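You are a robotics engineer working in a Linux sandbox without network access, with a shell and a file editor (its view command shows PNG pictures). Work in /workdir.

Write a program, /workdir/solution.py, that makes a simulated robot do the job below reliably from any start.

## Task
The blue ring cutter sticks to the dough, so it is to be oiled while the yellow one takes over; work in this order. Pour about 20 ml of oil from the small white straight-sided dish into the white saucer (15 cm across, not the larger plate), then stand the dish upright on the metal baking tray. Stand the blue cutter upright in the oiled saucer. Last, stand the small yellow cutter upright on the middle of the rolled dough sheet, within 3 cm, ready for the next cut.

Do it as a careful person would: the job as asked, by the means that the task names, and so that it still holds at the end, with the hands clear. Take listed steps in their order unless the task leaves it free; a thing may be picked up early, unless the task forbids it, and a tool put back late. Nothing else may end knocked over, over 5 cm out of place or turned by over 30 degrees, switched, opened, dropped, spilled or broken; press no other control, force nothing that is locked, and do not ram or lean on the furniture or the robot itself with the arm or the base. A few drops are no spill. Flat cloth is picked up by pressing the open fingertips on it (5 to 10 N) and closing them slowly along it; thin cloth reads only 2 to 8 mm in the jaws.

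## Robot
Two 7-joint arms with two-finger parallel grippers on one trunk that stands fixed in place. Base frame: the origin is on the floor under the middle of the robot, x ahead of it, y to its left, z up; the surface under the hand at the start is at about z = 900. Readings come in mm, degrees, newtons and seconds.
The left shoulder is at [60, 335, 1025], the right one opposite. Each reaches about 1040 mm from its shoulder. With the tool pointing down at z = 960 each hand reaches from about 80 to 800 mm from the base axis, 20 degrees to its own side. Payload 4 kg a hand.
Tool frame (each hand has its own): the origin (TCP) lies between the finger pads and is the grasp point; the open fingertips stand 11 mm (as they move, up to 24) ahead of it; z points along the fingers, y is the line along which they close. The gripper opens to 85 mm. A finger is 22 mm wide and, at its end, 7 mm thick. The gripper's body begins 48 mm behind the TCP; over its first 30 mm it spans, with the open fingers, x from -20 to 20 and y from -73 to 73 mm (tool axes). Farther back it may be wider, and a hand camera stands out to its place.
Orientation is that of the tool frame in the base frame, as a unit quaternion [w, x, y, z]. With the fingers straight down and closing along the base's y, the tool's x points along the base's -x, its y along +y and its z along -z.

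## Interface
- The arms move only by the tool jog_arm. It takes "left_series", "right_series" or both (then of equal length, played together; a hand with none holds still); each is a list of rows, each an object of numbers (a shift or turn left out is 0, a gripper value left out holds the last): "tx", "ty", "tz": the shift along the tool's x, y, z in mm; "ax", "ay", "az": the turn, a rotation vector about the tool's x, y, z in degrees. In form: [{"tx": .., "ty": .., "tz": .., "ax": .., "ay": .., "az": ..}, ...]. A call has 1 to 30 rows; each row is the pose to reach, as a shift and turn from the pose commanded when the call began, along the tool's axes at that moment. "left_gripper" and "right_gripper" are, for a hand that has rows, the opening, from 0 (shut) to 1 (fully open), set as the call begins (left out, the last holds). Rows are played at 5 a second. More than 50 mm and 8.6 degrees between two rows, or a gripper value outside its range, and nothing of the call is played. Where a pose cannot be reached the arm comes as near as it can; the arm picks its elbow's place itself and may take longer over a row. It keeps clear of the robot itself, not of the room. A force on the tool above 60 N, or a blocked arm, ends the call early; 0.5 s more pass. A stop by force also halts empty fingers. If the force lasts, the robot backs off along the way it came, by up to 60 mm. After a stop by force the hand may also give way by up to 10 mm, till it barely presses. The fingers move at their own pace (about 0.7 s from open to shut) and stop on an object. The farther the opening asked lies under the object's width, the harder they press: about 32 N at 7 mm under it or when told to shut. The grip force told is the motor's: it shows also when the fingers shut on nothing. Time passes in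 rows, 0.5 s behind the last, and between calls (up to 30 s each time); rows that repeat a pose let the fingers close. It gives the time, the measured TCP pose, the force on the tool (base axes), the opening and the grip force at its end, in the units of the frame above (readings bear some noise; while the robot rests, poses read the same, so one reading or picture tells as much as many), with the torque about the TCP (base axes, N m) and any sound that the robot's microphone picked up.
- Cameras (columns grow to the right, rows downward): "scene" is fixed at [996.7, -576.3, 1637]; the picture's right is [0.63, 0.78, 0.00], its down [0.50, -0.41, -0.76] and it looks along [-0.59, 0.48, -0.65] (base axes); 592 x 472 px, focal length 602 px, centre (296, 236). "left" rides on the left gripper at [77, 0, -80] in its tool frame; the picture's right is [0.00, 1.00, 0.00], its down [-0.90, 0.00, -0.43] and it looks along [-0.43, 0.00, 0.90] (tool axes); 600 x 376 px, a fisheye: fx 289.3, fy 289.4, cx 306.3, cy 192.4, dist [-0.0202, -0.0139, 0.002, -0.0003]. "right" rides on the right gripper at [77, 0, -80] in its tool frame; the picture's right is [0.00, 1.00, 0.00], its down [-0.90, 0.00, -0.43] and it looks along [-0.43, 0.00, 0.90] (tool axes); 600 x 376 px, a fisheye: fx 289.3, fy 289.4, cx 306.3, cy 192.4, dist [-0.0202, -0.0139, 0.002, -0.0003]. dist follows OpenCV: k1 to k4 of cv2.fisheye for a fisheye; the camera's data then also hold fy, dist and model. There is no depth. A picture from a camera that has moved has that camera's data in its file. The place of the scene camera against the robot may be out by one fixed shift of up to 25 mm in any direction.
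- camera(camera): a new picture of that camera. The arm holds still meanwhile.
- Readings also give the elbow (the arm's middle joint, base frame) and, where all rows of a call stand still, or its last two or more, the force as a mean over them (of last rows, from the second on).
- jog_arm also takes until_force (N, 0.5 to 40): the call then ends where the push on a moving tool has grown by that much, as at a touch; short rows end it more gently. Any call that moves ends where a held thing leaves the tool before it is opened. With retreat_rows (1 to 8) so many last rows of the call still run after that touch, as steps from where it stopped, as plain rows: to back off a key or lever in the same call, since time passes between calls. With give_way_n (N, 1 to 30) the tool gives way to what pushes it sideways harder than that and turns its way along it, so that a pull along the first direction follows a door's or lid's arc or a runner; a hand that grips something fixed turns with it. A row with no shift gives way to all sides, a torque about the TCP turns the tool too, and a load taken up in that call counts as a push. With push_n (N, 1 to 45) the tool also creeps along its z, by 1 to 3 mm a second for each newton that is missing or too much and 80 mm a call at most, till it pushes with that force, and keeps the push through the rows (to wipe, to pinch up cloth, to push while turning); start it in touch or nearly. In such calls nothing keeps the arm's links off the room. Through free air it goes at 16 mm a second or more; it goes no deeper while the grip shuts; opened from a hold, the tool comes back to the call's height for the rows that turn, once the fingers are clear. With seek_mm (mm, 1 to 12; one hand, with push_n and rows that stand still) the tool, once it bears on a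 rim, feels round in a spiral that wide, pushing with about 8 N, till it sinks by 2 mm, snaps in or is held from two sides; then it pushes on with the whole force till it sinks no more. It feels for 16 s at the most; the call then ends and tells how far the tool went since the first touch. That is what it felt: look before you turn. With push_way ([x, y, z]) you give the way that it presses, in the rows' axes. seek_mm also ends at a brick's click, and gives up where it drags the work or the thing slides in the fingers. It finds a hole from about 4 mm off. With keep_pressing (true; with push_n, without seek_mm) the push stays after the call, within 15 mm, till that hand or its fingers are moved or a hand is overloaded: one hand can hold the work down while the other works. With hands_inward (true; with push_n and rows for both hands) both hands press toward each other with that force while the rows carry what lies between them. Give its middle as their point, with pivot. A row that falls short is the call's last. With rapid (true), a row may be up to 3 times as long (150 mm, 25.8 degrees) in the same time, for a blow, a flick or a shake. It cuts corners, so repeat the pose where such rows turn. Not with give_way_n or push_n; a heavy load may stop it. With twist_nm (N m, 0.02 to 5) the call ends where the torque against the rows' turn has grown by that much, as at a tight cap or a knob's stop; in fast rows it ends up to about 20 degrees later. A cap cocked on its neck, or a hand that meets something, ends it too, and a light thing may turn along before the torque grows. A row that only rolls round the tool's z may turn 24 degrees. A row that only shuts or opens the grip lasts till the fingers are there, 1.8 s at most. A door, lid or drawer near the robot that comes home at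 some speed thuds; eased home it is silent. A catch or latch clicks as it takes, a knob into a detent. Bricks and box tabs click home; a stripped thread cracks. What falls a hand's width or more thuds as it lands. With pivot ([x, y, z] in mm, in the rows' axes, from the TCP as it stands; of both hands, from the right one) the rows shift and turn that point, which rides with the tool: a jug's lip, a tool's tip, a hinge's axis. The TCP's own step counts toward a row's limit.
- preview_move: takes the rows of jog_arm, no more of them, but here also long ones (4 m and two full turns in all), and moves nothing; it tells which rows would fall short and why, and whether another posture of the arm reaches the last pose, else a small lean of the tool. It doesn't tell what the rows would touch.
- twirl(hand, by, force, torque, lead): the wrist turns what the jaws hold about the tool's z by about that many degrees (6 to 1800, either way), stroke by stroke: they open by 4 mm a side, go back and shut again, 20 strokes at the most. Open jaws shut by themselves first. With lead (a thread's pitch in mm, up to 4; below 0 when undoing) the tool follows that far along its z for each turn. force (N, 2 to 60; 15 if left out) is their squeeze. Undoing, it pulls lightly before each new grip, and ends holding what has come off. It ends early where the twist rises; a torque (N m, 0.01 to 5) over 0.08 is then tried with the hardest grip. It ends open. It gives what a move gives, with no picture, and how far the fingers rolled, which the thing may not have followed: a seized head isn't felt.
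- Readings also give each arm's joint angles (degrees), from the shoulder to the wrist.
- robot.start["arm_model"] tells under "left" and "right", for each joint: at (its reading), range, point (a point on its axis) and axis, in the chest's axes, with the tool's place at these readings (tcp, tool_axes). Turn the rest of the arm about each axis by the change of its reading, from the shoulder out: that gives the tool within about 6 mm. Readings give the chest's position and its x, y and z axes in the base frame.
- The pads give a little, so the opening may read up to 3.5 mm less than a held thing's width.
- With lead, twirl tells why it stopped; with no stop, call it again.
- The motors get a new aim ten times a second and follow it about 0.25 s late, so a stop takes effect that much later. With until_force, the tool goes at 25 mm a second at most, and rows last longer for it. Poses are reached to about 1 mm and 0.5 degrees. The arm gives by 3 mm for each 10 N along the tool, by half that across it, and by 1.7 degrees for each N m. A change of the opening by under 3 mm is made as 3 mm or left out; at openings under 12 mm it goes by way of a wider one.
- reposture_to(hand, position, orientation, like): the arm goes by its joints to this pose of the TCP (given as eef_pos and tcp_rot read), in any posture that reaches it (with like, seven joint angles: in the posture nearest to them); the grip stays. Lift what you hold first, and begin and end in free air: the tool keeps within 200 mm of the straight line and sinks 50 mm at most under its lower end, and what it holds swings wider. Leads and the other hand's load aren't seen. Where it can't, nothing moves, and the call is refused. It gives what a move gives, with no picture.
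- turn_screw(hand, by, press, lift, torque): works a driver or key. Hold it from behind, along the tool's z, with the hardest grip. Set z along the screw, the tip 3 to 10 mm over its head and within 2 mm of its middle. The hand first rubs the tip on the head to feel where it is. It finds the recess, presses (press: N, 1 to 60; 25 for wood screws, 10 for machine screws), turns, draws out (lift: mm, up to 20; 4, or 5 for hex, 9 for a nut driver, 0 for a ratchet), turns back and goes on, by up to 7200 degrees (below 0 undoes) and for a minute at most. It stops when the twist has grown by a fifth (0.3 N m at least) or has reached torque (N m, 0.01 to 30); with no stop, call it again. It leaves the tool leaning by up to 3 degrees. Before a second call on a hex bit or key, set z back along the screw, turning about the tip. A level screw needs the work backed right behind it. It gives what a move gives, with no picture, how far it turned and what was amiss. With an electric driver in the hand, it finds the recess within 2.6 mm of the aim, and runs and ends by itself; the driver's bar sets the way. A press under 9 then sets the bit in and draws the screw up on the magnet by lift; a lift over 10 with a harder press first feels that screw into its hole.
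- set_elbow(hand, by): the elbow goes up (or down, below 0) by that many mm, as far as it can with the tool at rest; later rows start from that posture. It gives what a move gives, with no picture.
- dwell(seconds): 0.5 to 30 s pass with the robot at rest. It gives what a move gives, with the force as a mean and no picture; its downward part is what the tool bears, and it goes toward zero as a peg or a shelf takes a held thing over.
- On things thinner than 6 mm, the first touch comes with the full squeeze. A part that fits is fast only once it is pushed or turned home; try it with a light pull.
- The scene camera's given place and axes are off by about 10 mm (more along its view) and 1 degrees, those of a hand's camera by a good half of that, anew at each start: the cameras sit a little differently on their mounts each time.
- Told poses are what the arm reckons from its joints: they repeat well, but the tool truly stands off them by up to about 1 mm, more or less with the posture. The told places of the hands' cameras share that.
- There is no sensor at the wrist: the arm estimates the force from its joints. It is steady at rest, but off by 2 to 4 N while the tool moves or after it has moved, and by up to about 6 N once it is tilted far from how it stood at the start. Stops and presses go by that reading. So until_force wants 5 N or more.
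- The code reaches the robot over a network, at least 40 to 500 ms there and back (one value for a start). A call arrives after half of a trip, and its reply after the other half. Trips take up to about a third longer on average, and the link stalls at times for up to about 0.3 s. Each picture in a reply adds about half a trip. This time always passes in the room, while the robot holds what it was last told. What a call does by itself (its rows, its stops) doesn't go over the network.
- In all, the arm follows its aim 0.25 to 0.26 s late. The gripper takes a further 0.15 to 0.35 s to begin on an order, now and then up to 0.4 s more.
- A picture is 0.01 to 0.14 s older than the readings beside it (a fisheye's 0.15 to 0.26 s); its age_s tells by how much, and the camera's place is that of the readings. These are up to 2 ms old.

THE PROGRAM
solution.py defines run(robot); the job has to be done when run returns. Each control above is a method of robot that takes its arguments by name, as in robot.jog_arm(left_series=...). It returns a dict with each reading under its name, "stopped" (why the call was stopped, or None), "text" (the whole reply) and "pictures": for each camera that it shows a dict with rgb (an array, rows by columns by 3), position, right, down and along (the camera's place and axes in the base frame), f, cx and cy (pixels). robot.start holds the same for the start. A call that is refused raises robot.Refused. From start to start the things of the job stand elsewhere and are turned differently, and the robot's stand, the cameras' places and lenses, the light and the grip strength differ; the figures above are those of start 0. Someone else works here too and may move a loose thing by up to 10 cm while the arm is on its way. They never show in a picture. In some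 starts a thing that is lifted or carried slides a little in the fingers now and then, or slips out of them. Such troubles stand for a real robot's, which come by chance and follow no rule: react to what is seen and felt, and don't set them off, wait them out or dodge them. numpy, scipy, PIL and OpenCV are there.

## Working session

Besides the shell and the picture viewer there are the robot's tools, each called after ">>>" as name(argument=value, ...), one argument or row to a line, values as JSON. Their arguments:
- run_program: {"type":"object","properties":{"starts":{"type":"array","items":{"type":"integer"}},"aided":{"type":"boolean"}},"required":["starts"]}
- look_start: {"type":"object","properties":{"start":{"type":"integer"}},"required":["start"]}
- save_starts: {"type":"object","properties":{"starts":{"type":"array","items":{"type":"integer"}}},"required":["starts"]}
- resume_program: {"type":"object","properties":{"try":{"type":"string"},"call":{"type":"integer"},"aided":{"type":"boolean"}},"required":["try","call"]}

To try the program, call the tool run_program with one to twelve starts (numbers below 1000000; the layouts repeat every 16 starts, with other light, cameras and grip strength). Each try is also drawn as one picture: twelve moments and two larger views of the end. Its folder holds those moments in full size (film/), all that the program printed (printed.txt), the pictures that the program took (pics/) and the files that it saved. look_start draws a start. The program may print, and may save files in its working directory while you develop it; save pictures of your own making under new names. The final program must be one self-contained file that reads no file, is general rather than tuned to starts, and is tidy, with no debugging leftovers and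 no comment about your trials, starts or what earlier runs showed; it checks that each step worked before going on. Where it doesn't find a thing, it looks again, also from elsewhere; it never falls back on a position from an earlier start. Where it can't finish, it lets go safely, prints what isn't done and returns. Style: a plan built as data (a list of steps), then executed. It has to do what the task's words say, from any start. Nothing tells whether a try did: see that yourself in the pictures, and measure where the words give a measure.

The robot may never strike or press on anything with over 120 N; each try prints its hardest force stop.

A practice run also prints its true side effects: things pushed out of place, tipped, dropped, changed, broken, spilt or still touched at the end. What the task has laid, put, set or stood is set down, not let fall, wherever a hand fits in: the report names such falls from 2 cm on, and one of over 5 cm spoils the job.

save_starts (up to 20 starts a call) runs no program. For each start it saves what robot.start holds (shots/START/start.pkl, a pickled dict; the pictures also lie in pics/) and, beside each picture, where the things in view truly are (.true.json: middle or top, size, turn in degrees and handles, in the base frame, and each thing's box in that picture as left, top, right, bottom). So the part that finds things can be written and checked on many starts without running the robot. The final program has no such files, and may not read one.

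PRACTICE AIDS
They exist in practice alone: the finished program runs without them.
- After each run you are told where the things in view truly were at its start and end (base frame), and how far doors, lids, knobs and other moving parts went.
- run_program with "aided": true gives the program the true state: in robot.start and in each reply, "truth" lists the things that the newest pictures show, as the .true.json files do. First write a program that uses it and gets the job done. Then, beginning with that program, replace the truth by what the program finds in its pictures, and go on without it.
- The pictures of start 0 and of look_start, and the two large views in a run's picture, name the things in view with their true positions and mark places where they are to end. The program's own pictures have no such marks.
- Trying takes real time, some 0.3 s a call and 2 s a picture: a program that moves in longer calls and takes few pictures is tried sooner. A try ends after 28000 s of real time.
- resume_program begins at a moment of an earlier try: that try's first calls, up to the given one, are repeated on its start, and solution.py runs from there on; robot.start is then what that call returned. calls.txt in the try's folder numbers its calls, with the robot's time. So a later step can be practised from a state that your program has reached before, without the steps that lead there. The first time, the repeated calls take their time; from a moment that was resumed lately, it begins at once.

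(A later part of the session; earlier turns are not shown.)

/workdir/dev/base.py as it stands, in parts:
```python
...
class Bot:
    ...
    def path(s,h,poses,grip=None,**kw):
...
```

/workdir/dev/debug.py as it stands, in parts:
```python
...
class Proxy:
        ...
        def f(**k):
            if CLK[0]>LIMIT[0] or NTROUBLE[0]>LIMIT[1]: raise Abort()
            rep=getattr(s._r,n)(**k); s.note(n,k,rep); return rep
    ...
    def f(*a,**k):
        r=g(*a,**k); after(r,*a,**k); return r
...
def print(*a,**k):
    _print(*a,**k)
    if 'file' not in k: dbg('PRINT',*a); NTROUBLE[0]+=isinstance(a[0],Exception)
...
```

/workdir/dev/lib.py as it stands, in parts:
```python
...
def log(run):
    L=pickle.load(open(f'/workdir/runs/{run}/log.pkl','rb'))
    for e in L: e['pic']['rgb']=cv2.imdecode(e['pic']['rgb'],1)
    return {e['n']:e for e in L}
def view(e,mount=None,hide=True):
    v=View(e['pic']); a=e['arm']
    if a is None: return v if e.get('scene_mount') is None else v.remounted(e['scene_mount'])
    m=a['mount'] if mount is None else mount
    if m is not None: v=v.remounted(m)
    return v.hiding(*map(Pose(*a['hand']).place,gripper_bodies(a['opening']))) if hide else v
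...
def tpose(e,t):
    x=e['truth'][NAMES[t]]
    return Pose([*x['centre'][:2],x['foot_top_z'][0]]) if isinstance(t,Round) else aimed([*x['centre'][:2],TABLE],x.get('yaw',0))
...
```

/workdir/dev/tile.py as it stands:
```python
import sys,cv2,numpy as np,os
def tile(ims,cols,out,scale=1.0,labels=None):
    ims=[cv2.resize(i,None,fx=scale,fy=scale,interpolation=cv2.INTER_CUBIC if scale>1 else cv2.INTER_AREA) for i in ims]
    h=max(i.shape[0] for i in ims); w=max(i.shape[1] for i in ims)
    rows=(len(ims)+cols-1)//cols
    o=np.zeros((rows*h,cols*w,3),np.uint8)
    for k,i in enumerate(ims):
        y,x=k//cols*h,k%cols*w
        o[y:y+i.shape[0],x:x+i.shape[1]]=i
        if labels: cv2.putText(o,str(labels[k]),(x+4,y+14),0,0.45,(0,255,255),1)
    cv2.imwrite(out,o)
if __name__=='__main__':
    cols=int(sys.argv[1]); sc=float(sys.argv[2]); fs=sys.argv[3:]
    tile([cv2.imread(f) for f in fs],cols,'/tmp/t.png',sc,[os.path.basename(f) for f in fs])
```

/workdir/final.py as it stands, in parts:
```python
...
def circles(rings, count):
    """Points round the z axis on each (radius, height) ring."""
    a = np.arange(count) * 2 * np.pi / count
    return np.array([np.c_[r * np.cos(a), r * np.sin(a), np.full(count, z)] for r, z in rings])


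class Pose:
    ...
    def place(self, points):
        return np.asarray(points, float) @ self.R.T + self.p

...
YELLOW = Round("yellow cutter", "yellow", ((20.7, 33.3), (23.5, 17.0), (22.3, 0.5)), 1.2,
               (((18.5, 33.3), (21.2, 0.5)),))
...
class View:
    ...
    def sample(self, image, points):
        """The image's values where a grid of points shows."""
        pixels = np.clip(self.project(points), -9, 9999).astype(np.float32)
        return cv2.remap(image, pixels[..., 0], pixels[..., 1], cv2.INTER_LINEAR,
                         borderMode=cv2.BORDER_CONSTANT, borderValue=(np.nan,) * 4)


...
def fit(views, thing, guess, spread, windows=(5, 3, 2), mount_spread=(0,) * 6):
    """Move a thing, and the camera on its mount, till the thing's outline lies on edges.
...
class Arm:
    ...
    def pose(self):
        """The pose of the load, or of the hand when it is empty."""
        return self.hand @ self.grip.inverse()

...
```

>>> run_program(
  starts=[0,2,3,4,5,6,9,11,7,8,1,10],
  aided=true,
)

```text
start 0: the program ran to its end; ended at 263 s after 126 calls; force stops 0; side effects: none; picture: runs/015_start0/film.png
truly, at the start (base frame, mm): oil dish middle [386.0, 60.0, 923.0], turned -172.0 degrees; saucer middle [459.0, -92.0, 910.0], turned 2.0 degrees; baking tray middle [455.0, 320.0, 909.0], turned -90.0 degrees; round dough cutter middle [702.0, -82.0, 925.0], turned -83.0 degrees; small dough cutter middle [382.0, -464.0, 917.0], turned -57.0 degrees; dough sheet middle [789.0, -116.0, 904.0]; dough scrap middle [652.0, -195.0, 904.0]; dough round middle [674.0, -154.0, 906.0]
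truly, at the end (base frame, mm): oil dish middle [446.0, 320.0, 927.0], turned -136.0 degrees; saucer middle [459.0, -92.0, 910.0], turned 2.0 degrees; baking tray middle [455.0, 320.0, 909.0], turned -90.0 degrees; round dough cutter middle [458.0, -93.0, 923.0], turned -75.0 degrees; small dough cutter middle [799.0, -111.0, 925.0], turned -24.0 degrees; dough sheet middle [789.0, -116.0, 904.0]; large dough cutter middle [660.0, -700.0, 917.0], turned -40.0 degrees
truly, parts that move: top left chest drawer slides from 0 (shut) to 475 (open) mm: 0 at the start, 0 to 0 on the way, 0 at the end; left table cupboard door turns from 0 (shut) to 108 (open) degrees: 0 at the start, 0 to 0 on the way, 0 at the end; second left chest drawer slides from 0 (shut) to 475 (open) mm: 0 at the start, 0 to 0 on the way, 0 at the end
the saucer holds 19.5 ml of oil
the oil dish stands 8 mm from the baking tray's middle, tilted by 0 degrees
the blue cutter stands 2 mm from the saucer's middle, tilted by 1 degrees
the yellow cutter stands 4 mm from the dough sheet's middle, tilted by 1 degrees

start 2: the program ran to its end; ended at 272 s after 115 calls; force stops 0; side effects: none; picture: runs/015_start2/film.png
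truly, at the start (base frame, mm): oil dish middle [290.0, 58.0, 923.0], turned -171.0 degrees; saucer middle [360.0, -148.0, 910.0], turned 177.0 degrees; baking tray middle [316.0, 360.0, 909.0], turned -89.0 degrees; round dough cutter middle [602.0, -82.0, 925.0], turned -83.0 degrees; small dough cutter middle [308.0, -438.0, 917.0], turned -128.0 degrees; dough sheet middle [689.0, -116.0, 904.0]; dough scrap middle [552.0, -195.0, 904.0]; dough round middle [584.0, -214.0, 905.0]; dough round middle [574.0, -154.0, 906.0]; silicone baking mat middle [750.0, -100.0, 900.0], its own corners [[499.0, 250.0, 900.0], [499.0, -450.0, 900.0], [1002.0, -450.0, 900.0], [1002.0, 250.0, 900.0]], 99% lying open
truly, at the end (base frame, mm): oil dish middle [359.0, 266.0, 927.0], turned -129.0 degrees; saucer middle [360.0, -148.0, 910.0], turned 177.0 degrees; baking tray middle [316.0, 360.0, 909.0], turned -89.0 degrees; round dough cutter middle [358.0, -147.0, 923.0], turned -79.0 degrees; small dough cutter middle [695.0, -112.0, 925.0], turned 160.0 degrees; dough sheet middle [689.0, -116.0, 904.0]; large dough cutter middle [560.0, -700.0, 917.0], turned -40.0 degrees
the saucer holds 19.9 ml of oil
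the oil dish stands 108 mm from the baking tray's middle, tilted by 1 degrees
the blue cutter stands 2 mm from the saucer's middle, tilted by 2 degrees
the yellow cutter stands 2 mm from the dough sheet's middle, tilted by 1 degrees

start 3: the program ran to its end; ended at 249 s after 109 calls; force stops 0; side effects: none; picture: runs/015_start3/film.png
truly, at the start (base frame, mm): oil dish middle [589.0, -107.0, 923.0], turned 160.0 degrees; saucer middle [434.0, -464.0, 910.0], turned 126.0 degrees; baking tray middle [505.0, 170.0, 909.0], turned -90.0 degrees; round dough cutter middle [752.0, -232.0, 925.0], turned -83.0 degrees; small dough cutter middle [585.0, -491.0, 917.0], turned 105.0 degrees; dough sheet middle [839.0, -266.0, 904.0]; dough scrap middle [702.0, -345.0, 904.0]; dough round middle [734.0, -364.0, 905.0]; dough round middle [724.0, -304.0, 906.0]
truly, at the end (base frame, mm): oil dish middle [496.0, 170.0, 927.0], turned -135.0 degrees; saucer middle [434.0, -464.0, 910.0], turned 126.0 degrees; baking tray middle [505.0, 170.0, 909.0], turned -90.0 degrees; round dough cutter middle [433.0, -465.0, 923.0], turned -62.0 degrees; small dough cutter middle [842.0, -263.0, 925.0], turned 87.0 degrees; dough sheet middle [839.0, -266.0, 904.0]
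truly, parts that move: top left chest drawer slides from 0 (shut) to 475 (open) mm: 0 at the start, 0 to 0 on the way, 0 at the end; right table cupboard door turns from 0 (shut) to 108 (open) degrees: 0 at the start, 0 to 0 on the way, 0 at the end
the saucer holds 19.4 ml of oil
the oil dish stands 7 mm from the baking tray's middle, tilted by 1 degrees
the blue cutter stands 1 mm from the saucer's middle, tilted by 3 degrees
the yellow cutter stands 2 mm from the dough sheet's middle, tilted by 0 degrees

start 4: the program ran to its end; ended at 233 s after 114 calls; force stops 0; side effects: none; picture: runs/015_start4/film.png
truly, at the start (base frame, mm): oil dish middle [473.0, 51.0, 923.0], turned -97.0 degrees; saucer middle [365.0, -129.0, 910.0], turned -13.0 degrees; baking tray middle [376.0, 351.0, 909.0], turned 97.0 degrees; round dough cutter middle [652.0, -82.0, 925.0], turned -83.0 degrees; small dough cutter middle [473.0, -395.0, 917.0], turned 26.0 degrees; dough sheet middle [739.0, -116.0, 904.0]; dough scrap middle [602.0, -195.0, 904.0]
truly, at the end (base frame, mm): oil dish middle [356.0, 255.0, 927.0], turned -26.0 degrees; saucer middle [365.0, -129.0, 910.0], turned -13.0 degrees; baking tray middle [376.0, 351.0, 909.0], turned 97.0 degrees; round dough cutter middle [364.0, -127.0, 923.0], turned -72.0 degrees; small dough cutter middle [745.0, -113.0, 925.0], turned -6.0 degrees; dough sheet middle [739.0, -116.0, 904.0]; large dough cutter middle [610.0, -700.0, 917.0], turned -40.0 degrees
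the saucer holds 19.1 ml of oil
the oil dish stands 97 mm from the baking tray's middle, tilted by 1 degrees
the blue cutter stands 1 mm from the saucer's middle, tilted by 0 degrees
the yellow cutter stands 1 mm from the dough sheet's middle, tilted by 1 degrees

start 5: the program ran to its end; ended at 226 s after 111 calls; force stops 0; side effects: none; picture: runs/015_start5/film.png
truly, at the start (base frame, mm): oil dish middle [420.0, 0.0, 923.0], turned -90.0 degrees; saucer middle [421.0, -134.0, 910.0], turned 90.0 degrees; baking tray middle [405.0, 270.0, 909.0], turned -90.0 degrees; round dough cutter middle [652.0, -132.0, 925.0], turned -83.0 degrees; small dough cutter middle [457.0, -393.0, 917.0], turned -97.0 degrees; dough sheet middle [739.0, -166.0, 904.0]; dough scrap middle [602.0, -245.0, 904.0]; dough round middle [624.0, -204.0, 906.0]; dough round middle [634.0, -264.0, 905.0]
truly, at the end (base frame, mm): oil dish middle [371.0, 223.0, 927.0], turned -59.0 degrees; saucer middle [421.0, -134.0, 910.0], turned 90.0 degrees; baking tray middle [405.0, 270.0, 909.0], turned -90.0 degrees; round dough cutter middle [420.0, -133.0, 923.0], turned -71.0 degrees; small dough cutter middle [741.0, -162.0, 925.0], turned -145.0 degrees; dough sheet middle [739.0, -166.0, 904.0]; large dough cutter middle [610.0, -750.0, 917.0], turned -40.0 degrees; top left chest drawer middle [498.0, 525.0, 780.0], slid to 0.0 (shut 0.0, open 475.0)
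truly, parts that move: top left chest drawer slides from 0 (shut) to 475 (open) mm: 0 at the start, 0 to 0 on the way, 0 at the end; left table cupboard door turns from 0 (shut) to 108 (open) degrees: 0 at the start, 0 to 0 on the way, 0 at the end; right table cupboard door turns from 0 (shut) to 108 (open) degrees: 0 at the start, 0 to 0 on the way, 0 at the end
the saucer holds 20.1 ml of oil
the oil dish stands 58 mm from the baking tray's middle, tilted by 1 degrees
the blue cutter stands 1 mm from the saucer's middle, tilted by 0 degrees
the yellow cutter stands 3 mm from the dough sheet's middle, tilted by 0 degrees

start 6: the program ran to its end; ended at 522 s after 225 calls; force stops 0; side effects: none; picture: runs/015_start6/film.png
truly, at the start (base frame, mm): oil dish middle [518.0, 61.0, 923.0], turned -83.0 degrees; saucer middle [481.0, -93.0, 910.0], turned -89.0 degrees; baking tray middle [455.0, 320.0, 909.0], turned -90.0 degrees; round dough cutter middle [702.0, -82.0, 925.0], turned -83.0 degrees; small dough cutter middle [331.0, -379.0, 917.0], turned 13.0 degrees; dough sheet middle [789.0, -116.0, 904.0]
truly, at the end (base frame, mm): oil dish middle [425.0, 225.0, 927.0], turned -26.0 degrees; saucer middle [481.0, -93.0, 910.0], turned -89.0 degrees; baking tray middle [455.0, 320.0, 909.0], turned -90.0 degrees; round dough cutter middle [481.0, -91.0, 923.0], turned -75.0 degrees; small dough cutter middle [794.0, -113.0, 925.0], turned -81.0 degrees; dough sheet middle [791.0, -118.0, 904.0]; silicone baking mat middle [851.0, -102.0, 900.0], its own corners [[600.0, 247.0, 900.0], [599.0, -450.0, 900.0], [1101.0, -450.0, 900.0], [1101.0, 248.0, 900.0]], 99% lying open; dough round middle [675.0, -155.0, 906.0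]; dough round middle [685.0, -215.0, 905.0]; dough scrap middle [653.0, -196.0, 904.0]; artificial mandarin plant middle [969.0, -368.0, 1019.0], turned -40.0 degrees; top left chest drawer middle [548.0, 575.0, 780.0], slid to 0.0 (shut 0.0, open 475.0)
truly, parts that move: top left chest drawer slides from 0 (shut) to 475 (open) mm: 0 at the start, 0 to 0 on the way, 0 at the end; left table cupboard door turns from 0 (shut) to 108 (open) degrees: 0 at the start, 0 to 0 on the way, 0 at the end; right table cupboard door turns from 0 (shut) to 108 (open) degrees: 0 at the start, 0 to 0 on the way, 0 at the end
the saucer holds 20.2 ml of oil
the oil dish stands 95 mm from the baking tray's middle, tilted by 1 degrees
the blue cutter stands 1 mm from the saucer's middle, tilted by 2 degrees
the yellow cutter cannot be seen clearly
the yellow cutter cannot be seen clearly
ABORTED (practice limit)

start 9: the program ran to its end; ended at 332 s after 139 calls; force stops 0; side effects: none; picture: runs/015_start9/film.png
truly, at the start (base frame, mm): oil dish middle [582.0, 86.0, 923.0], turned -9.0 degrees; saucer middle [443.0, -124.0, 910.0], turned -85.0 degrees; baking tray middle [505.0, 370.0, 909.0], turned -90.0 degrees; round dough cutter middle [752.0, -32.0, 925.0], turned -83.0 degrees; small dough cutter middle [602.0, -417.0, 917.0], turned -87.0 degrees; dough sheet middle [839.0, -66.0, 904.0]; dough scrap middle [702.0, -145.0, 904.0]; dough round middle [724.0, -104.0, 906.0]; dough round middle [734.0, -164.0, 905.0]
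truly, at the end (base frame, mm): oil dish middle [500.0, 370.0, 927.0], turned 20.0 degrees; saucer middle [443.0, -124.0, 910.0], turned -85.0 degrees; baking tray middle [505.0, 370.0, 909.0], turned -90.0 degrees; round dough cutter middle [443.0, -124.0, 923.0], turned -75.0 degrees; small dough cutter middle [842.0, -60.0, 925.0], turned -30.0 degrees; dough sheet middle [839.0, -65.0, 904.0]; large dough cutter middle [710.0, -650.0, 917.0], turned -40.0 degrees
truly, parts that move: top left chest drawer slides from 0 (shut) to 475 (open) mm: 0 at the start, 0 to 0 on the way, 0 at the end; second left chest drawer slides from 0 (shut) to 475 (open) mm: 0 at the start, 0 to 0 on the way, 0 at the end
the saucer holds 20.6 ml of oil
the oil dish stands 5 mm from the baking tray's middle, tilted by 0 degrees
the blue cutter stands 0 mm from the saucer's middle, tilted by 3 degrees
the yellow cutter stands 2 mm from the dough sheet's middle, tilted by 3 degrees

start 11: the program ran to its end; ended at 246 s after 125 calls; force stops 0; side effects: none; picture: runs/015_start11/film.png
truly, at the start (base frame, mm): oil dish middle [550.0, 27.0, 923.0], turned -95.0 degrees; saucer middle [500.0, -110.0, 910.0], turned -90.0 degrees; baking tray middle [505.0, 320.0, 909.0], turned -90.0 degrees; round dough cutter middle [752.0, -82.0, 925.0], turned -83.0 degrees; small dough cutter middle [442.0, -233.0, 917.0], turned 150.0 degrees; dough sheet middle [839.0, -116.0, 904.0]; dough scrap middle [702.0, -195.0, 904.0]; dough round middle [724.0, -154.0, 906.0]; dough round middle [734.0, -214.0, 905.0]
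truly, at the end (base frame, mm): oil dish middle [470.0, 230.0, 927.0], turned 14.0 degrees; saucer middle [500.0, -110.0, 910.0], turned -90.0 degrees; baking tray middle [505.0, 320.0, 909.0], turned -90.0 degrees; round dough cutter middle [499.0, -109.0, 923.0], turned -86.0 degrees; small dough cutter middle [842.0, -112.0, 925.0], turned 71.0 degrees; dough sheet middle [839.0, -116.0, 904.0]; large dough cutter middle [710.0, -700.0, 917.0], turned -40.0 degrees
truly, parts that move: top left chest drawer slides from 0 (shut) to 475 (open) mm: 0 at the start, 0 to 0 on the way, 0 at the end; left table cupboard door turns from 0 (shut) to 108 (open) degrees: 0 at the start, 0 to 0 on the way, 0 at the end; right table cupboard door turns from 0 (shut) to 108 (open) degrees: 0 at the start, 0 to 0 on the way, 0 at the end
the saucer holds 21.0 ml of oil
the oil dish stands 91 mm from the baking tray's middle, tilted by 1 degrees
the blue cutter stands 1 mm from the saucer's middle, tilted by 0 degrees
the yellow cutter stands 1 mm from the dough sheet's middle, tilted by 3 degrees

start 7: the program ran to its end; ended at 177 s after 78 calls; force stops 0; side effects: spilled 19 ml or g; something was spilt; picture: runs/015_start7/film.png
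truly, at the start (base frame, mm): oil dish middle [459.0, 12.0, 923.0], turned 89.0 degrees; saucer middle [457.0, -142.0, 910.0], turned 91.0 degrees; baking tray middle [405.0, 270.0, 909.0], turned -90.0 degrees; round dough cutter middle [652.0, -132.0, 925.0], turned -83.0 degrees; small dough cutter middle [473.0, -291.0, 917.0], turned -109.0 degrees; dough sheet middle [739.0, -166.0, 904.0]; dough scrap middle [602.0, -245.0, 904.0]; dough round middle [634.0, -264.0, 905.0]; dough round middle [624.0, -204.0, 906.0]; rolling pin middle [780.0, 290.0, 928.0], turned 2.0 degrees
truly, at the end (base frame, mm): oil dish middle [458.0, 12.0, 923.0], turned 93.0 degrees; saucer middle [457.0, -142.0, 910.0], turned 91.0 degrees; baking tray middle [405.0, 270.0, 909.0], turned -90.0 degrees; round dough cutter middle [652.0, -132.0, 925.0], turned -83.0 degrees; small dough cutter middle [473.0, -291.0, 917.0], turned -109.0 degrees; dough sheet middle [739.0, -166.0, 904.0]; large dough cutter middle [610.0, -750.0, 917.0], turned -40.0 degrees

start 8: the program ran to its end; ended at 152 s after 76 calls; force stops 0; side effects: spilled 18 ml or g; something was spilt; picture: runs/015_start8/film.png
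truly, at the start (base frame, mm): oil dish middle [480.0, -23.0, 923.0], turned 65.0 degrees; saucer middle [431.0, -249.0, 910.0], turned 134.0 degrees; baking tray middle [411.0, 271.0, 909.0], turned 89.0 degrees; round dough cutter middle [702.0, -182.0, 925.0], turned -83.0 degrees; small dough cutter middle [497.0, -608.0, 917.0], turned -56.0 degrees; dough sheet middle [789.0, -216.0, 904.0]; dough scrap middle [652.0, -295.0, 904.0]; dough round middle [684.0, -314.0, 905.0]; dough round middle [674.0, -254.0, 906.0]
truly, at the end (base frame, mm): oil dish middle [480.0, -23.0, 923.0], turned 66.0 degrees; saucer middle [431.0, -249.0, 910.0], turned 134.0 degrees; baking tray middle [411.0, 271.0, 909.0], turned 89.0 degrees; round dough cutter middle [702.0, -182.0, 925.0], turned -83.0 degrees; small dough cutter middle [497.0, -608.0, 917.0], turned -56.0 degrees; dough sheet middle [789.0, -216.0, 904.0]; large dough cutter middle [660.0, -800.0, 917.0], turned -40.0 degrees
truly, parts that move: left table cupboard door turns from 0 (shut) to 108 (open) degrees: 0 at the start, 0 to 0 on the way, 0 at the end

start 1: the program ran to its end; ended at 174 s after 75 calls; force stops 0; side effects: spilled 22 ml or g; something was spilt; picture: runs/015_start1/film.png
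truly, at the start (base frame, mm): oil dish middle [451.0, 51.0, 923.0], turned -109.0 degrees; saucer middle [527.0, -96.0, 910.0], turned -91.0 degrees; baking tray middle [505.0, 320.0, 909.0], turned -90.0 degrees; round dough cutter middle [752.0, -82.0, 925.0], turned -83.0 degrees; small dough cutter middle [588.0, -433.0, 917.0], turned -120.0 degrees; dough sheet middle [839.0, -116.0, 904.0]
truly, at the end (base frame, mm): oil dish middle [450.0, 51.0, 923.0], turned -107.0 degrees; saucer middle [527.0, -96.0, 910.0], turned -91.0 degrees; baking tray middle [505.0, 320.0, 909.0], turned -90.0 degrees; round dough cutter middle [752.0, -82.0, 925.0], turned -83.0 degrees; small dough cutter middle [588.0, -433.0, 917.0], turned -120.0 degrees; dough sheet middle [839.0, -116.0, 904.0]; large dough cutter middle [710.0, -700.0, 917.0], turned -40.0 degrees
truly, parts that move: left table cupboard door turns from 0 (shut) to 108 (open) degrees: 0 at the start, 0 to 0 on the way, 0 at the end

start 10: the program ran to its end; ended at 135 s after 67 calls; force stops 0; side effects: spilled 19 ml or g; something was spilt; picture: runs/015_start10/film.png
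truly, at the start (base frame, mm): oil dish middle [337.0, 34.0, 923.0], turned -5.0 degrees; saucer middle [330.0, -272.0, 910.0], turned 176.0 degrees; baking tray middle [405.0, 320.0, 909.0], turned -90.0 degrees; round dough cutter middle [652.0, -82.0, 925.0], turned -83.0 degrees; small dough cutter middle [465.0, -286.0, 917.0], turned 134.0 degrees; dough sheet middle [739.0, -116.0, 904.0]; dough scrap middle [602.0, -195.0, 904.0]
truly, at the end (base frame, mm): oil dish middle [337.0, 34.0, 923.0], turned 0.0 degrees; saucer middle [330.0, -272.0, 910.0], turned 176.0 degrees; baking tray middle [405.0, 320.0, 909.0], turned -90.0 degrees; round dough cutter middle [652.0, -82.0, 925.0], turned -83.0 degrees; small dough cutter middle [465.0, -286.0, 917.0], turned 134.0 degrees; dough sheet middle [739.0, -116.0, 904.0]; large dough cutter middle [610.0, -700.0, 917.0], turned -40.0 degrees; top left chest drawer middle [498.0, 575.0, 780.0], slid to 0.0 (shut 0.0, open 475.0)
truly, parts that move: top left chest drawer slides from 0 (shut) to 475 (open) mm: 0 at the start, 0 to 0 on the way, 0 at the end; left table cupboard door turns from 0 (shut) to 108 (open) degrees: 0 at the start, 0 to 0 on the way, 0 at the end
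```

```bash
cd /workdir; grep -n "choose yellow" runs/015_start6/debug.txt | head -1; sed -n '/choose yellow/,$p' runs/015_start6/debug.txt | cut -c1-160 | head -50; for s in 0 2 3 4 5 9 11; do echo == $s; grep -h "NONE\|SEARCH\|UNTW\|short\|SOUND\|real" runs/015_start$s/debug.txt | cut -c1-120; done
```

```text
59: 217.6 p35 choose yellow cutter right lean 30 yaw-b 120
 217.6 p35 choose yellow cutter right lean 30 yaw-b 120
 224.3 p36 find yellow cutter hand [ 330. -378.  900.] sup 1.00 seen 0.97 err [-1.2  0.7 -0.1] tilt 0.5/0
 232.1 p37 find yellow cutter hand [ 330. -378.  900.] sup 1.00 seen 0.95 err [-0.9  0.9 -0.5] tilt 0.9/0
 235.7 p37 fingers 0 -> 45.9 z 930.1 q [-22.  21.  11. 113. -22.  73. 156.]
 235.7 p38 inhand yellow cutter sup 1.00 seen 0.67 d [ 0.2  0.5 -0. ] [0.4 0.7] err [-0.6  0.9 -0.1] tilt 0.8/0
 239.7 p39 inhand yellow cutter sup 1.00 seen 0.67 d [ 0.3  0.3 -0.2] [0.5 1. ] err [-0.5  1.5 -0.3] tilt 1.1/0
 250.3 p39 carried to [ 793. -112.  940.] yaw-b 0 ease 36 q [ 31.  49.  34.  59. -35.  50.  20.]
 250.3 p40 inhand yellow cutter sup 1.00 seen 0.68 d [-1.5 -0.6 -1. ] [-0.   1.6] err [ 0.8 -1.6 -0.2] tilt 1.7/0
 253.4 p41 inhand yellow cutter sup 0.99 seen 0.68 d [-1.3 -0.6 -1.2] [0.4 1.6] err [ 0.9 -1.1 -0.5] tilt 1.8/0
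 262.8 p41 fingers 70 -> 69.9 z 937.6 q [ 31.  50.  33.  62. -36.  46.  21.]
 268.4 p42 find dough sheet hand [ 795. -115.  900.] sup 0.93 seen 1.00 err [3.7 3.3]
 268.4 p42 find yellow cutter hand NONE
 271.8 p43 find yellow cutter hand NONE
 284.3 p45 find yellow cutter hand NONE
 287.3 p46 find yellow cutter hand NONE
 292.1 p47 find yellow cutter hand NONE
 296.3 p48 find yellow cutter hand [ 787. -109.  908.] sup 1.00 seen 0.92 err [-1.9  0.2  0.4] tilt 1.2/0
 296.3 p48 SEARCHED yellow cutter
 299.7 p49 find yellow cutter hand NONE
 312.1 p51 find yellow cutter hand NONE
 315.1 p52 find yellow cutter hand NONE
 319.8 p53 find yellow cutter hand NONE
 324.0 p54 find yellow cutter hand [ 788. -109.  908.] sup 1.00 seen 0.91 err [-1.2  0.1 -0.3] tilt 1.1/0
 324.0 p54 SEARCHED yellow cutter
 327.5 p55 find yellow cutter hand NONE
 340.1 p57 find yellow cutter hand NONE
 343.1 p58 find yellow cutter hand NONE
 348.0 p59 find yellow cutter hand NONE
 352.3 p60 find yellow cutter hand [ 788. -109.  909.] sup 1.00 seen 0.92 err [-1.6  0.2  0.5] tilt 1.0/0
 352.3 p60 SEARCHED yellow cutter
 352.3 p60 PRINT the yellow cutter cannot be seen clearly
 356.1 p61 find dough sheet hand [ 795. -115.  900.] sup 0.93 seen 1.00 err [3.7 3.3]
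 356.1 p62 choose yellow cutter right lean 30 yaw-b 0
 360.8 p63 find yellow cutter hand [ 789. -110.  909.] sup 1.00 seen 0.97 err [ 0.3 -0.8  0.8] tilt 0.7/0
 368.2 p64 find yellow cutter hand [ 789. -109.  908.] sup 0.92 seen 0.96 err [ 0.3 -0.5 -0. ] tilt 1.5/0
 371.8 p64 fingers 0 -> 46.5 z 938.0 q [ 29.  49.  27.  63. -31.  44.  19.]
 371.8 p65 inhand yellow cutter sup 0.98 seen 0.67 d [-0.2  0.1  1. ] [3.6 1.3] err [ 0.5 -0.6 -1.1] tilt 3.8/4
 375.6 p66 inhand yellow cutter sup 1.00 seen 0.67 d [ 0.1 -0.3  0.1] [ 0.7 -0.2] err [ 0.6 -1.2 -0.7] tilt 0.6/2
 378.4 p66 carried to [ 795. -115.  940.] yaw-b 0 ease 33 q [ 31.  48.  30.  61. -28.  46.  16.]
 378.4 p67 inhand yellow cutter sup 1.00 seen 0.68 d [-0.2  0.2 -0.1] [ 0.7 -0. ] err [ 1.  -0.6 -0.8] tilt 0.9/2
 381.8 p68 inhand yellow cutter sup 1.00 seen 0.67 d [ 0.2 -0.1 -0. ] [ 1.  -0.2] err [ 1.3 -0.9 -0.8] tilt 0.8/2
 390.8 p68 fingers 70 -> 70.5 z 936.7 q [ 32.  49.  31.  64. -30.  41.  18.]
 396.3 p69 find dough sheet hand [ 794. -115.  900.] sup 0.92 seen 1.00 err [3.4 3.3]
 396.3 p69 find yellow cutter hand NONE
 399.8 p70 find yellow cutter hand NONE
 412.6 p72 find yellow cutter hand NONE
 415.6 p73 find yellow cutter hand NONE
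 420.4 p74 find yellow cutter hand NONE
 424.8 p75 find yellow cutter hand [ 794. -113.  908.] sup 1.00 seen 0.91 err [-0.8  0.7  0.3] tilt 1.1/0
 424.8 p75 SEARCHED yellow cutter
== 0
 205.8 p39 find baking tray scene NONE
 205.8 p39 find oil dish scene NONE
 262.8 p47 real 710 s
== 2
  42.1 p4 UNTWIST right [36. 16. -1. 72.  0. 92. -7.]
 216.2 p34 find yellow cutter scene NONE
 271.0 p42 real 771 s
== 3
 194.3 p32 find baking tray scene NONE
 248.9 p42 real 678 s
== 4
  41.4 p5 UNTWIST right [  38.   16.    1.   73.   -0.   92. -104.]
 232.7 p42 real 699 s
== 5
 225.4 p42 real 693 s
== 9
 261.6 p41 find saucer scene NONE
 261.6 p41 find blue cutter scene NONE
 310.8 p49 find dough sheet hand NONE
 322.4 p51 SEARCHED dough sheet
 331.1 p53 real 926 s
== 11
 245.5 p46 real 738 s
```

```bash
cd /workdir; python3 dev/lib.py 015_start6 2 1.2 42 43 45 48; sed -n '/choose yellow/,$p' runs/015_start9/debug.txt | cut -c1-160 | head -50
```

```text
 261.6 p41 choose yellow cutter right lean 40 yaw-b -40
 267.3 p42 find yellow cutter hand [ 603. -419.  901.] sup 1.00 seen 1.00 err [ 0.3 -2.   0.7] tilt 2.4/0
 274.8 p43 find yellow cutter hand [ 603. -419.  900.] sup 1.00 seen 1.01 err [ 1.  -2.5  0.2] tilt 0.9/0
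 278.2 p43 fingers 0 -> 46.1 z 930.0 q [ 25.  29.  23. 109.  49.  29. -96.]
 278.2 p44 inhand yellow cutter sup 1.00 seen 0.70 d [ 0.2 -0.2  0.2] [0.3 0.6] err [ 1.  -2.5  0.1] tilt 0.7/0
 282.0 p45 inhand yellow cutter sup 1.00 seen 0.72 d [ 0.2 -0.3 -0.3] [-0.1  1.6] err [ 1.1 -3.  -0.5] tilt 1.6/0
 289.4 p45 carried to [843. -61. 940.] yaw-b -10 ease 27 q [ 15.  53. -18.  53.  35.  40. -32.]
 289.4 p46 inhand yellow cutter sup 1.00 seen 0.71 d [ 0.3 -0.4  0. ] [-0.6  1.2] err [ 2.5 -0.9  0.1] tilt 1.3/0
 292.6 p47 inhand yellow cutter sup 1.00 seen 0.71 d [ 0.  -0.6  0.4] [-0.7  0.8] err [ 2.5 -0.8  0.1] tilt 1.0/0
 301.4 p47 fingers 70 -> 70.0 z 938.1 q [ 16.  54. -15.  56.  37.  35. -36.]
 306.8 p48 find dough sheet hand [1018. -321.  900.] sup 0.95 seen 1.00 err [ 179.1 -256.4]
 310.8 p49 find dough sheet hand NONE
 322.4 p51 find dough sheet hand [844. -64. 900.] sup 0.93 seen 1.00 err [4.6 1.2]
 322.4 p51 SEARCHED dough sheet
 325.5 p52 find dough sheet hand [843. -63. 900.] sup 0.92 seen 1.00 err [4.  1.7]
 325.5 p52 find yellow cutter hand [842. -61. 909.] sup 1.00 seen 0.94 err [-0.8 -1.6  0.9] tilt 2.6/0
 325.5 p52 PRINT the yellow cutter stands 2 mm from the dough sheet's middle, tilted by 3 degrees
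 331.1 p53 real 926 s
```

View /tmp/t.png

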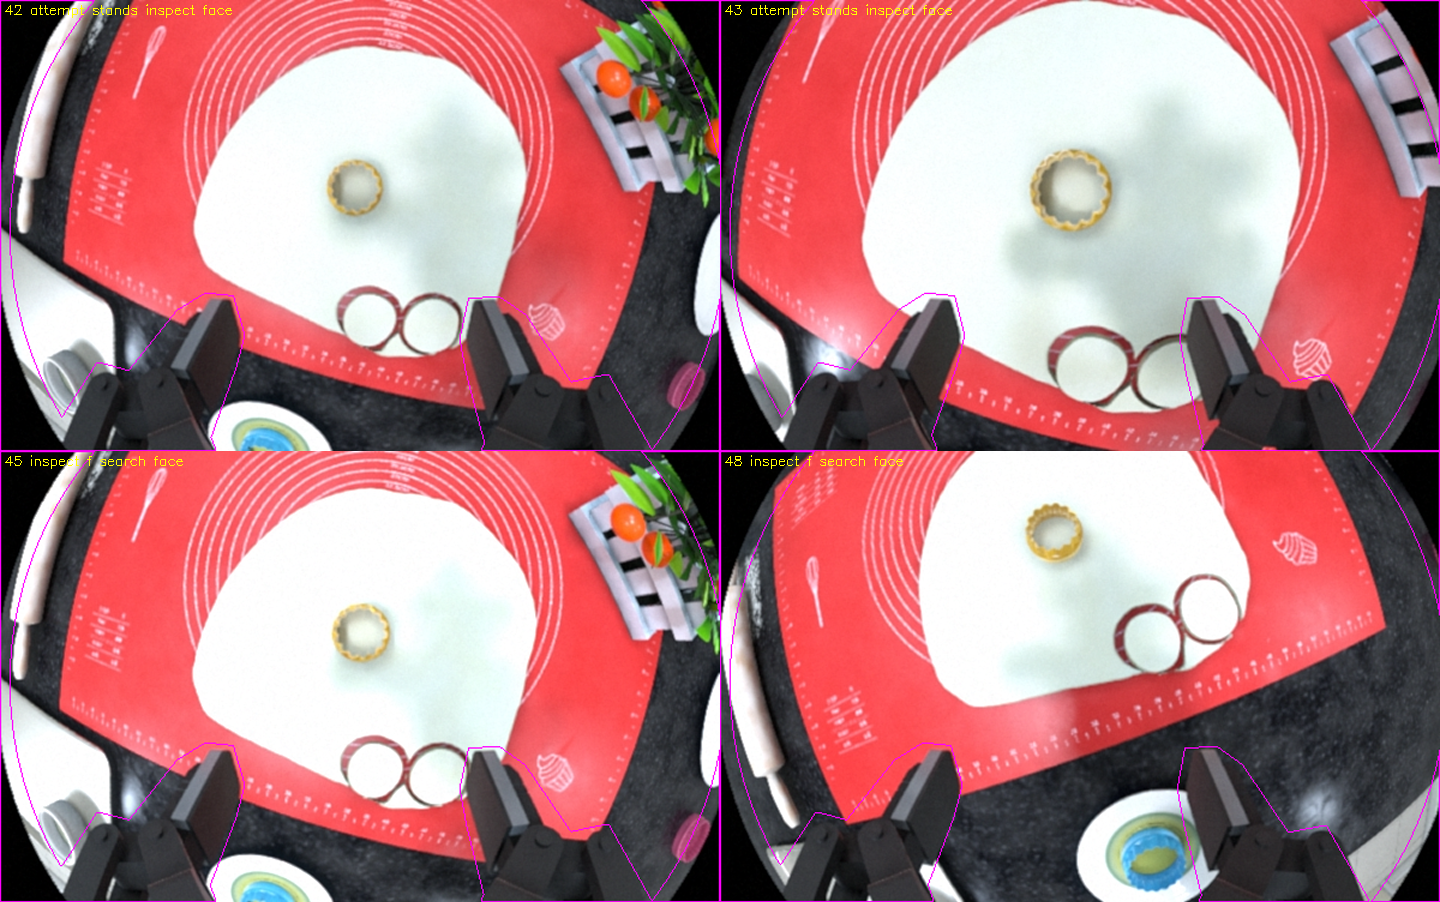

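```bash
cd /workdir; cat > /tmp/a.py <<'E'
import sys; sys.path.insert(0,'/workdir/dev')
from lib import *
L=log('015_start6')
for n in (42,43,45,48):
    e=L[n]; v=view(e); f=fit([v],YELLOW,tpose(e,YELLOW),(12,12,4,2,2),(3,4,2.5,2))
    wall = [(r - inset, z) for r, z in YELLOW.outline[:2] for inset in (0.5, 1.5, 3)]
    rgb = v.sample(v.rgb, f.pose.place(circles(wall, 36)))
    hue, sat, _ = np.moveaxis(cv2.cvtColor(np.nan_to_num(rgb), cv2.COLOR_RGB2HSV), 2, 0)
    k=sat.argmax(0); print(n,f.support,np.percentile(sat.max(0),[5,25,50,90]).round(2),np.percentile(hue[k,range(36)],[5,25,50,90]).round())
E
python3 /tmp/a.py; python3 dev/lib.py 015_start9 2 1.2 48 49 41 52
```

```text
42 1.0 [0.33 0.39 0.44 0.52] [40. 43. 44. 46.]
43 1.0 [0.32 0.42 0.48 0.66] [42. 43. 44. 45.]
45 1.0 [0.32 0.39 0.45 0.54] [42. 43. 44. 46.]
48 1.0 [0.47 0.54 0.58 0.65] [40. 42. 44. 45.]
```

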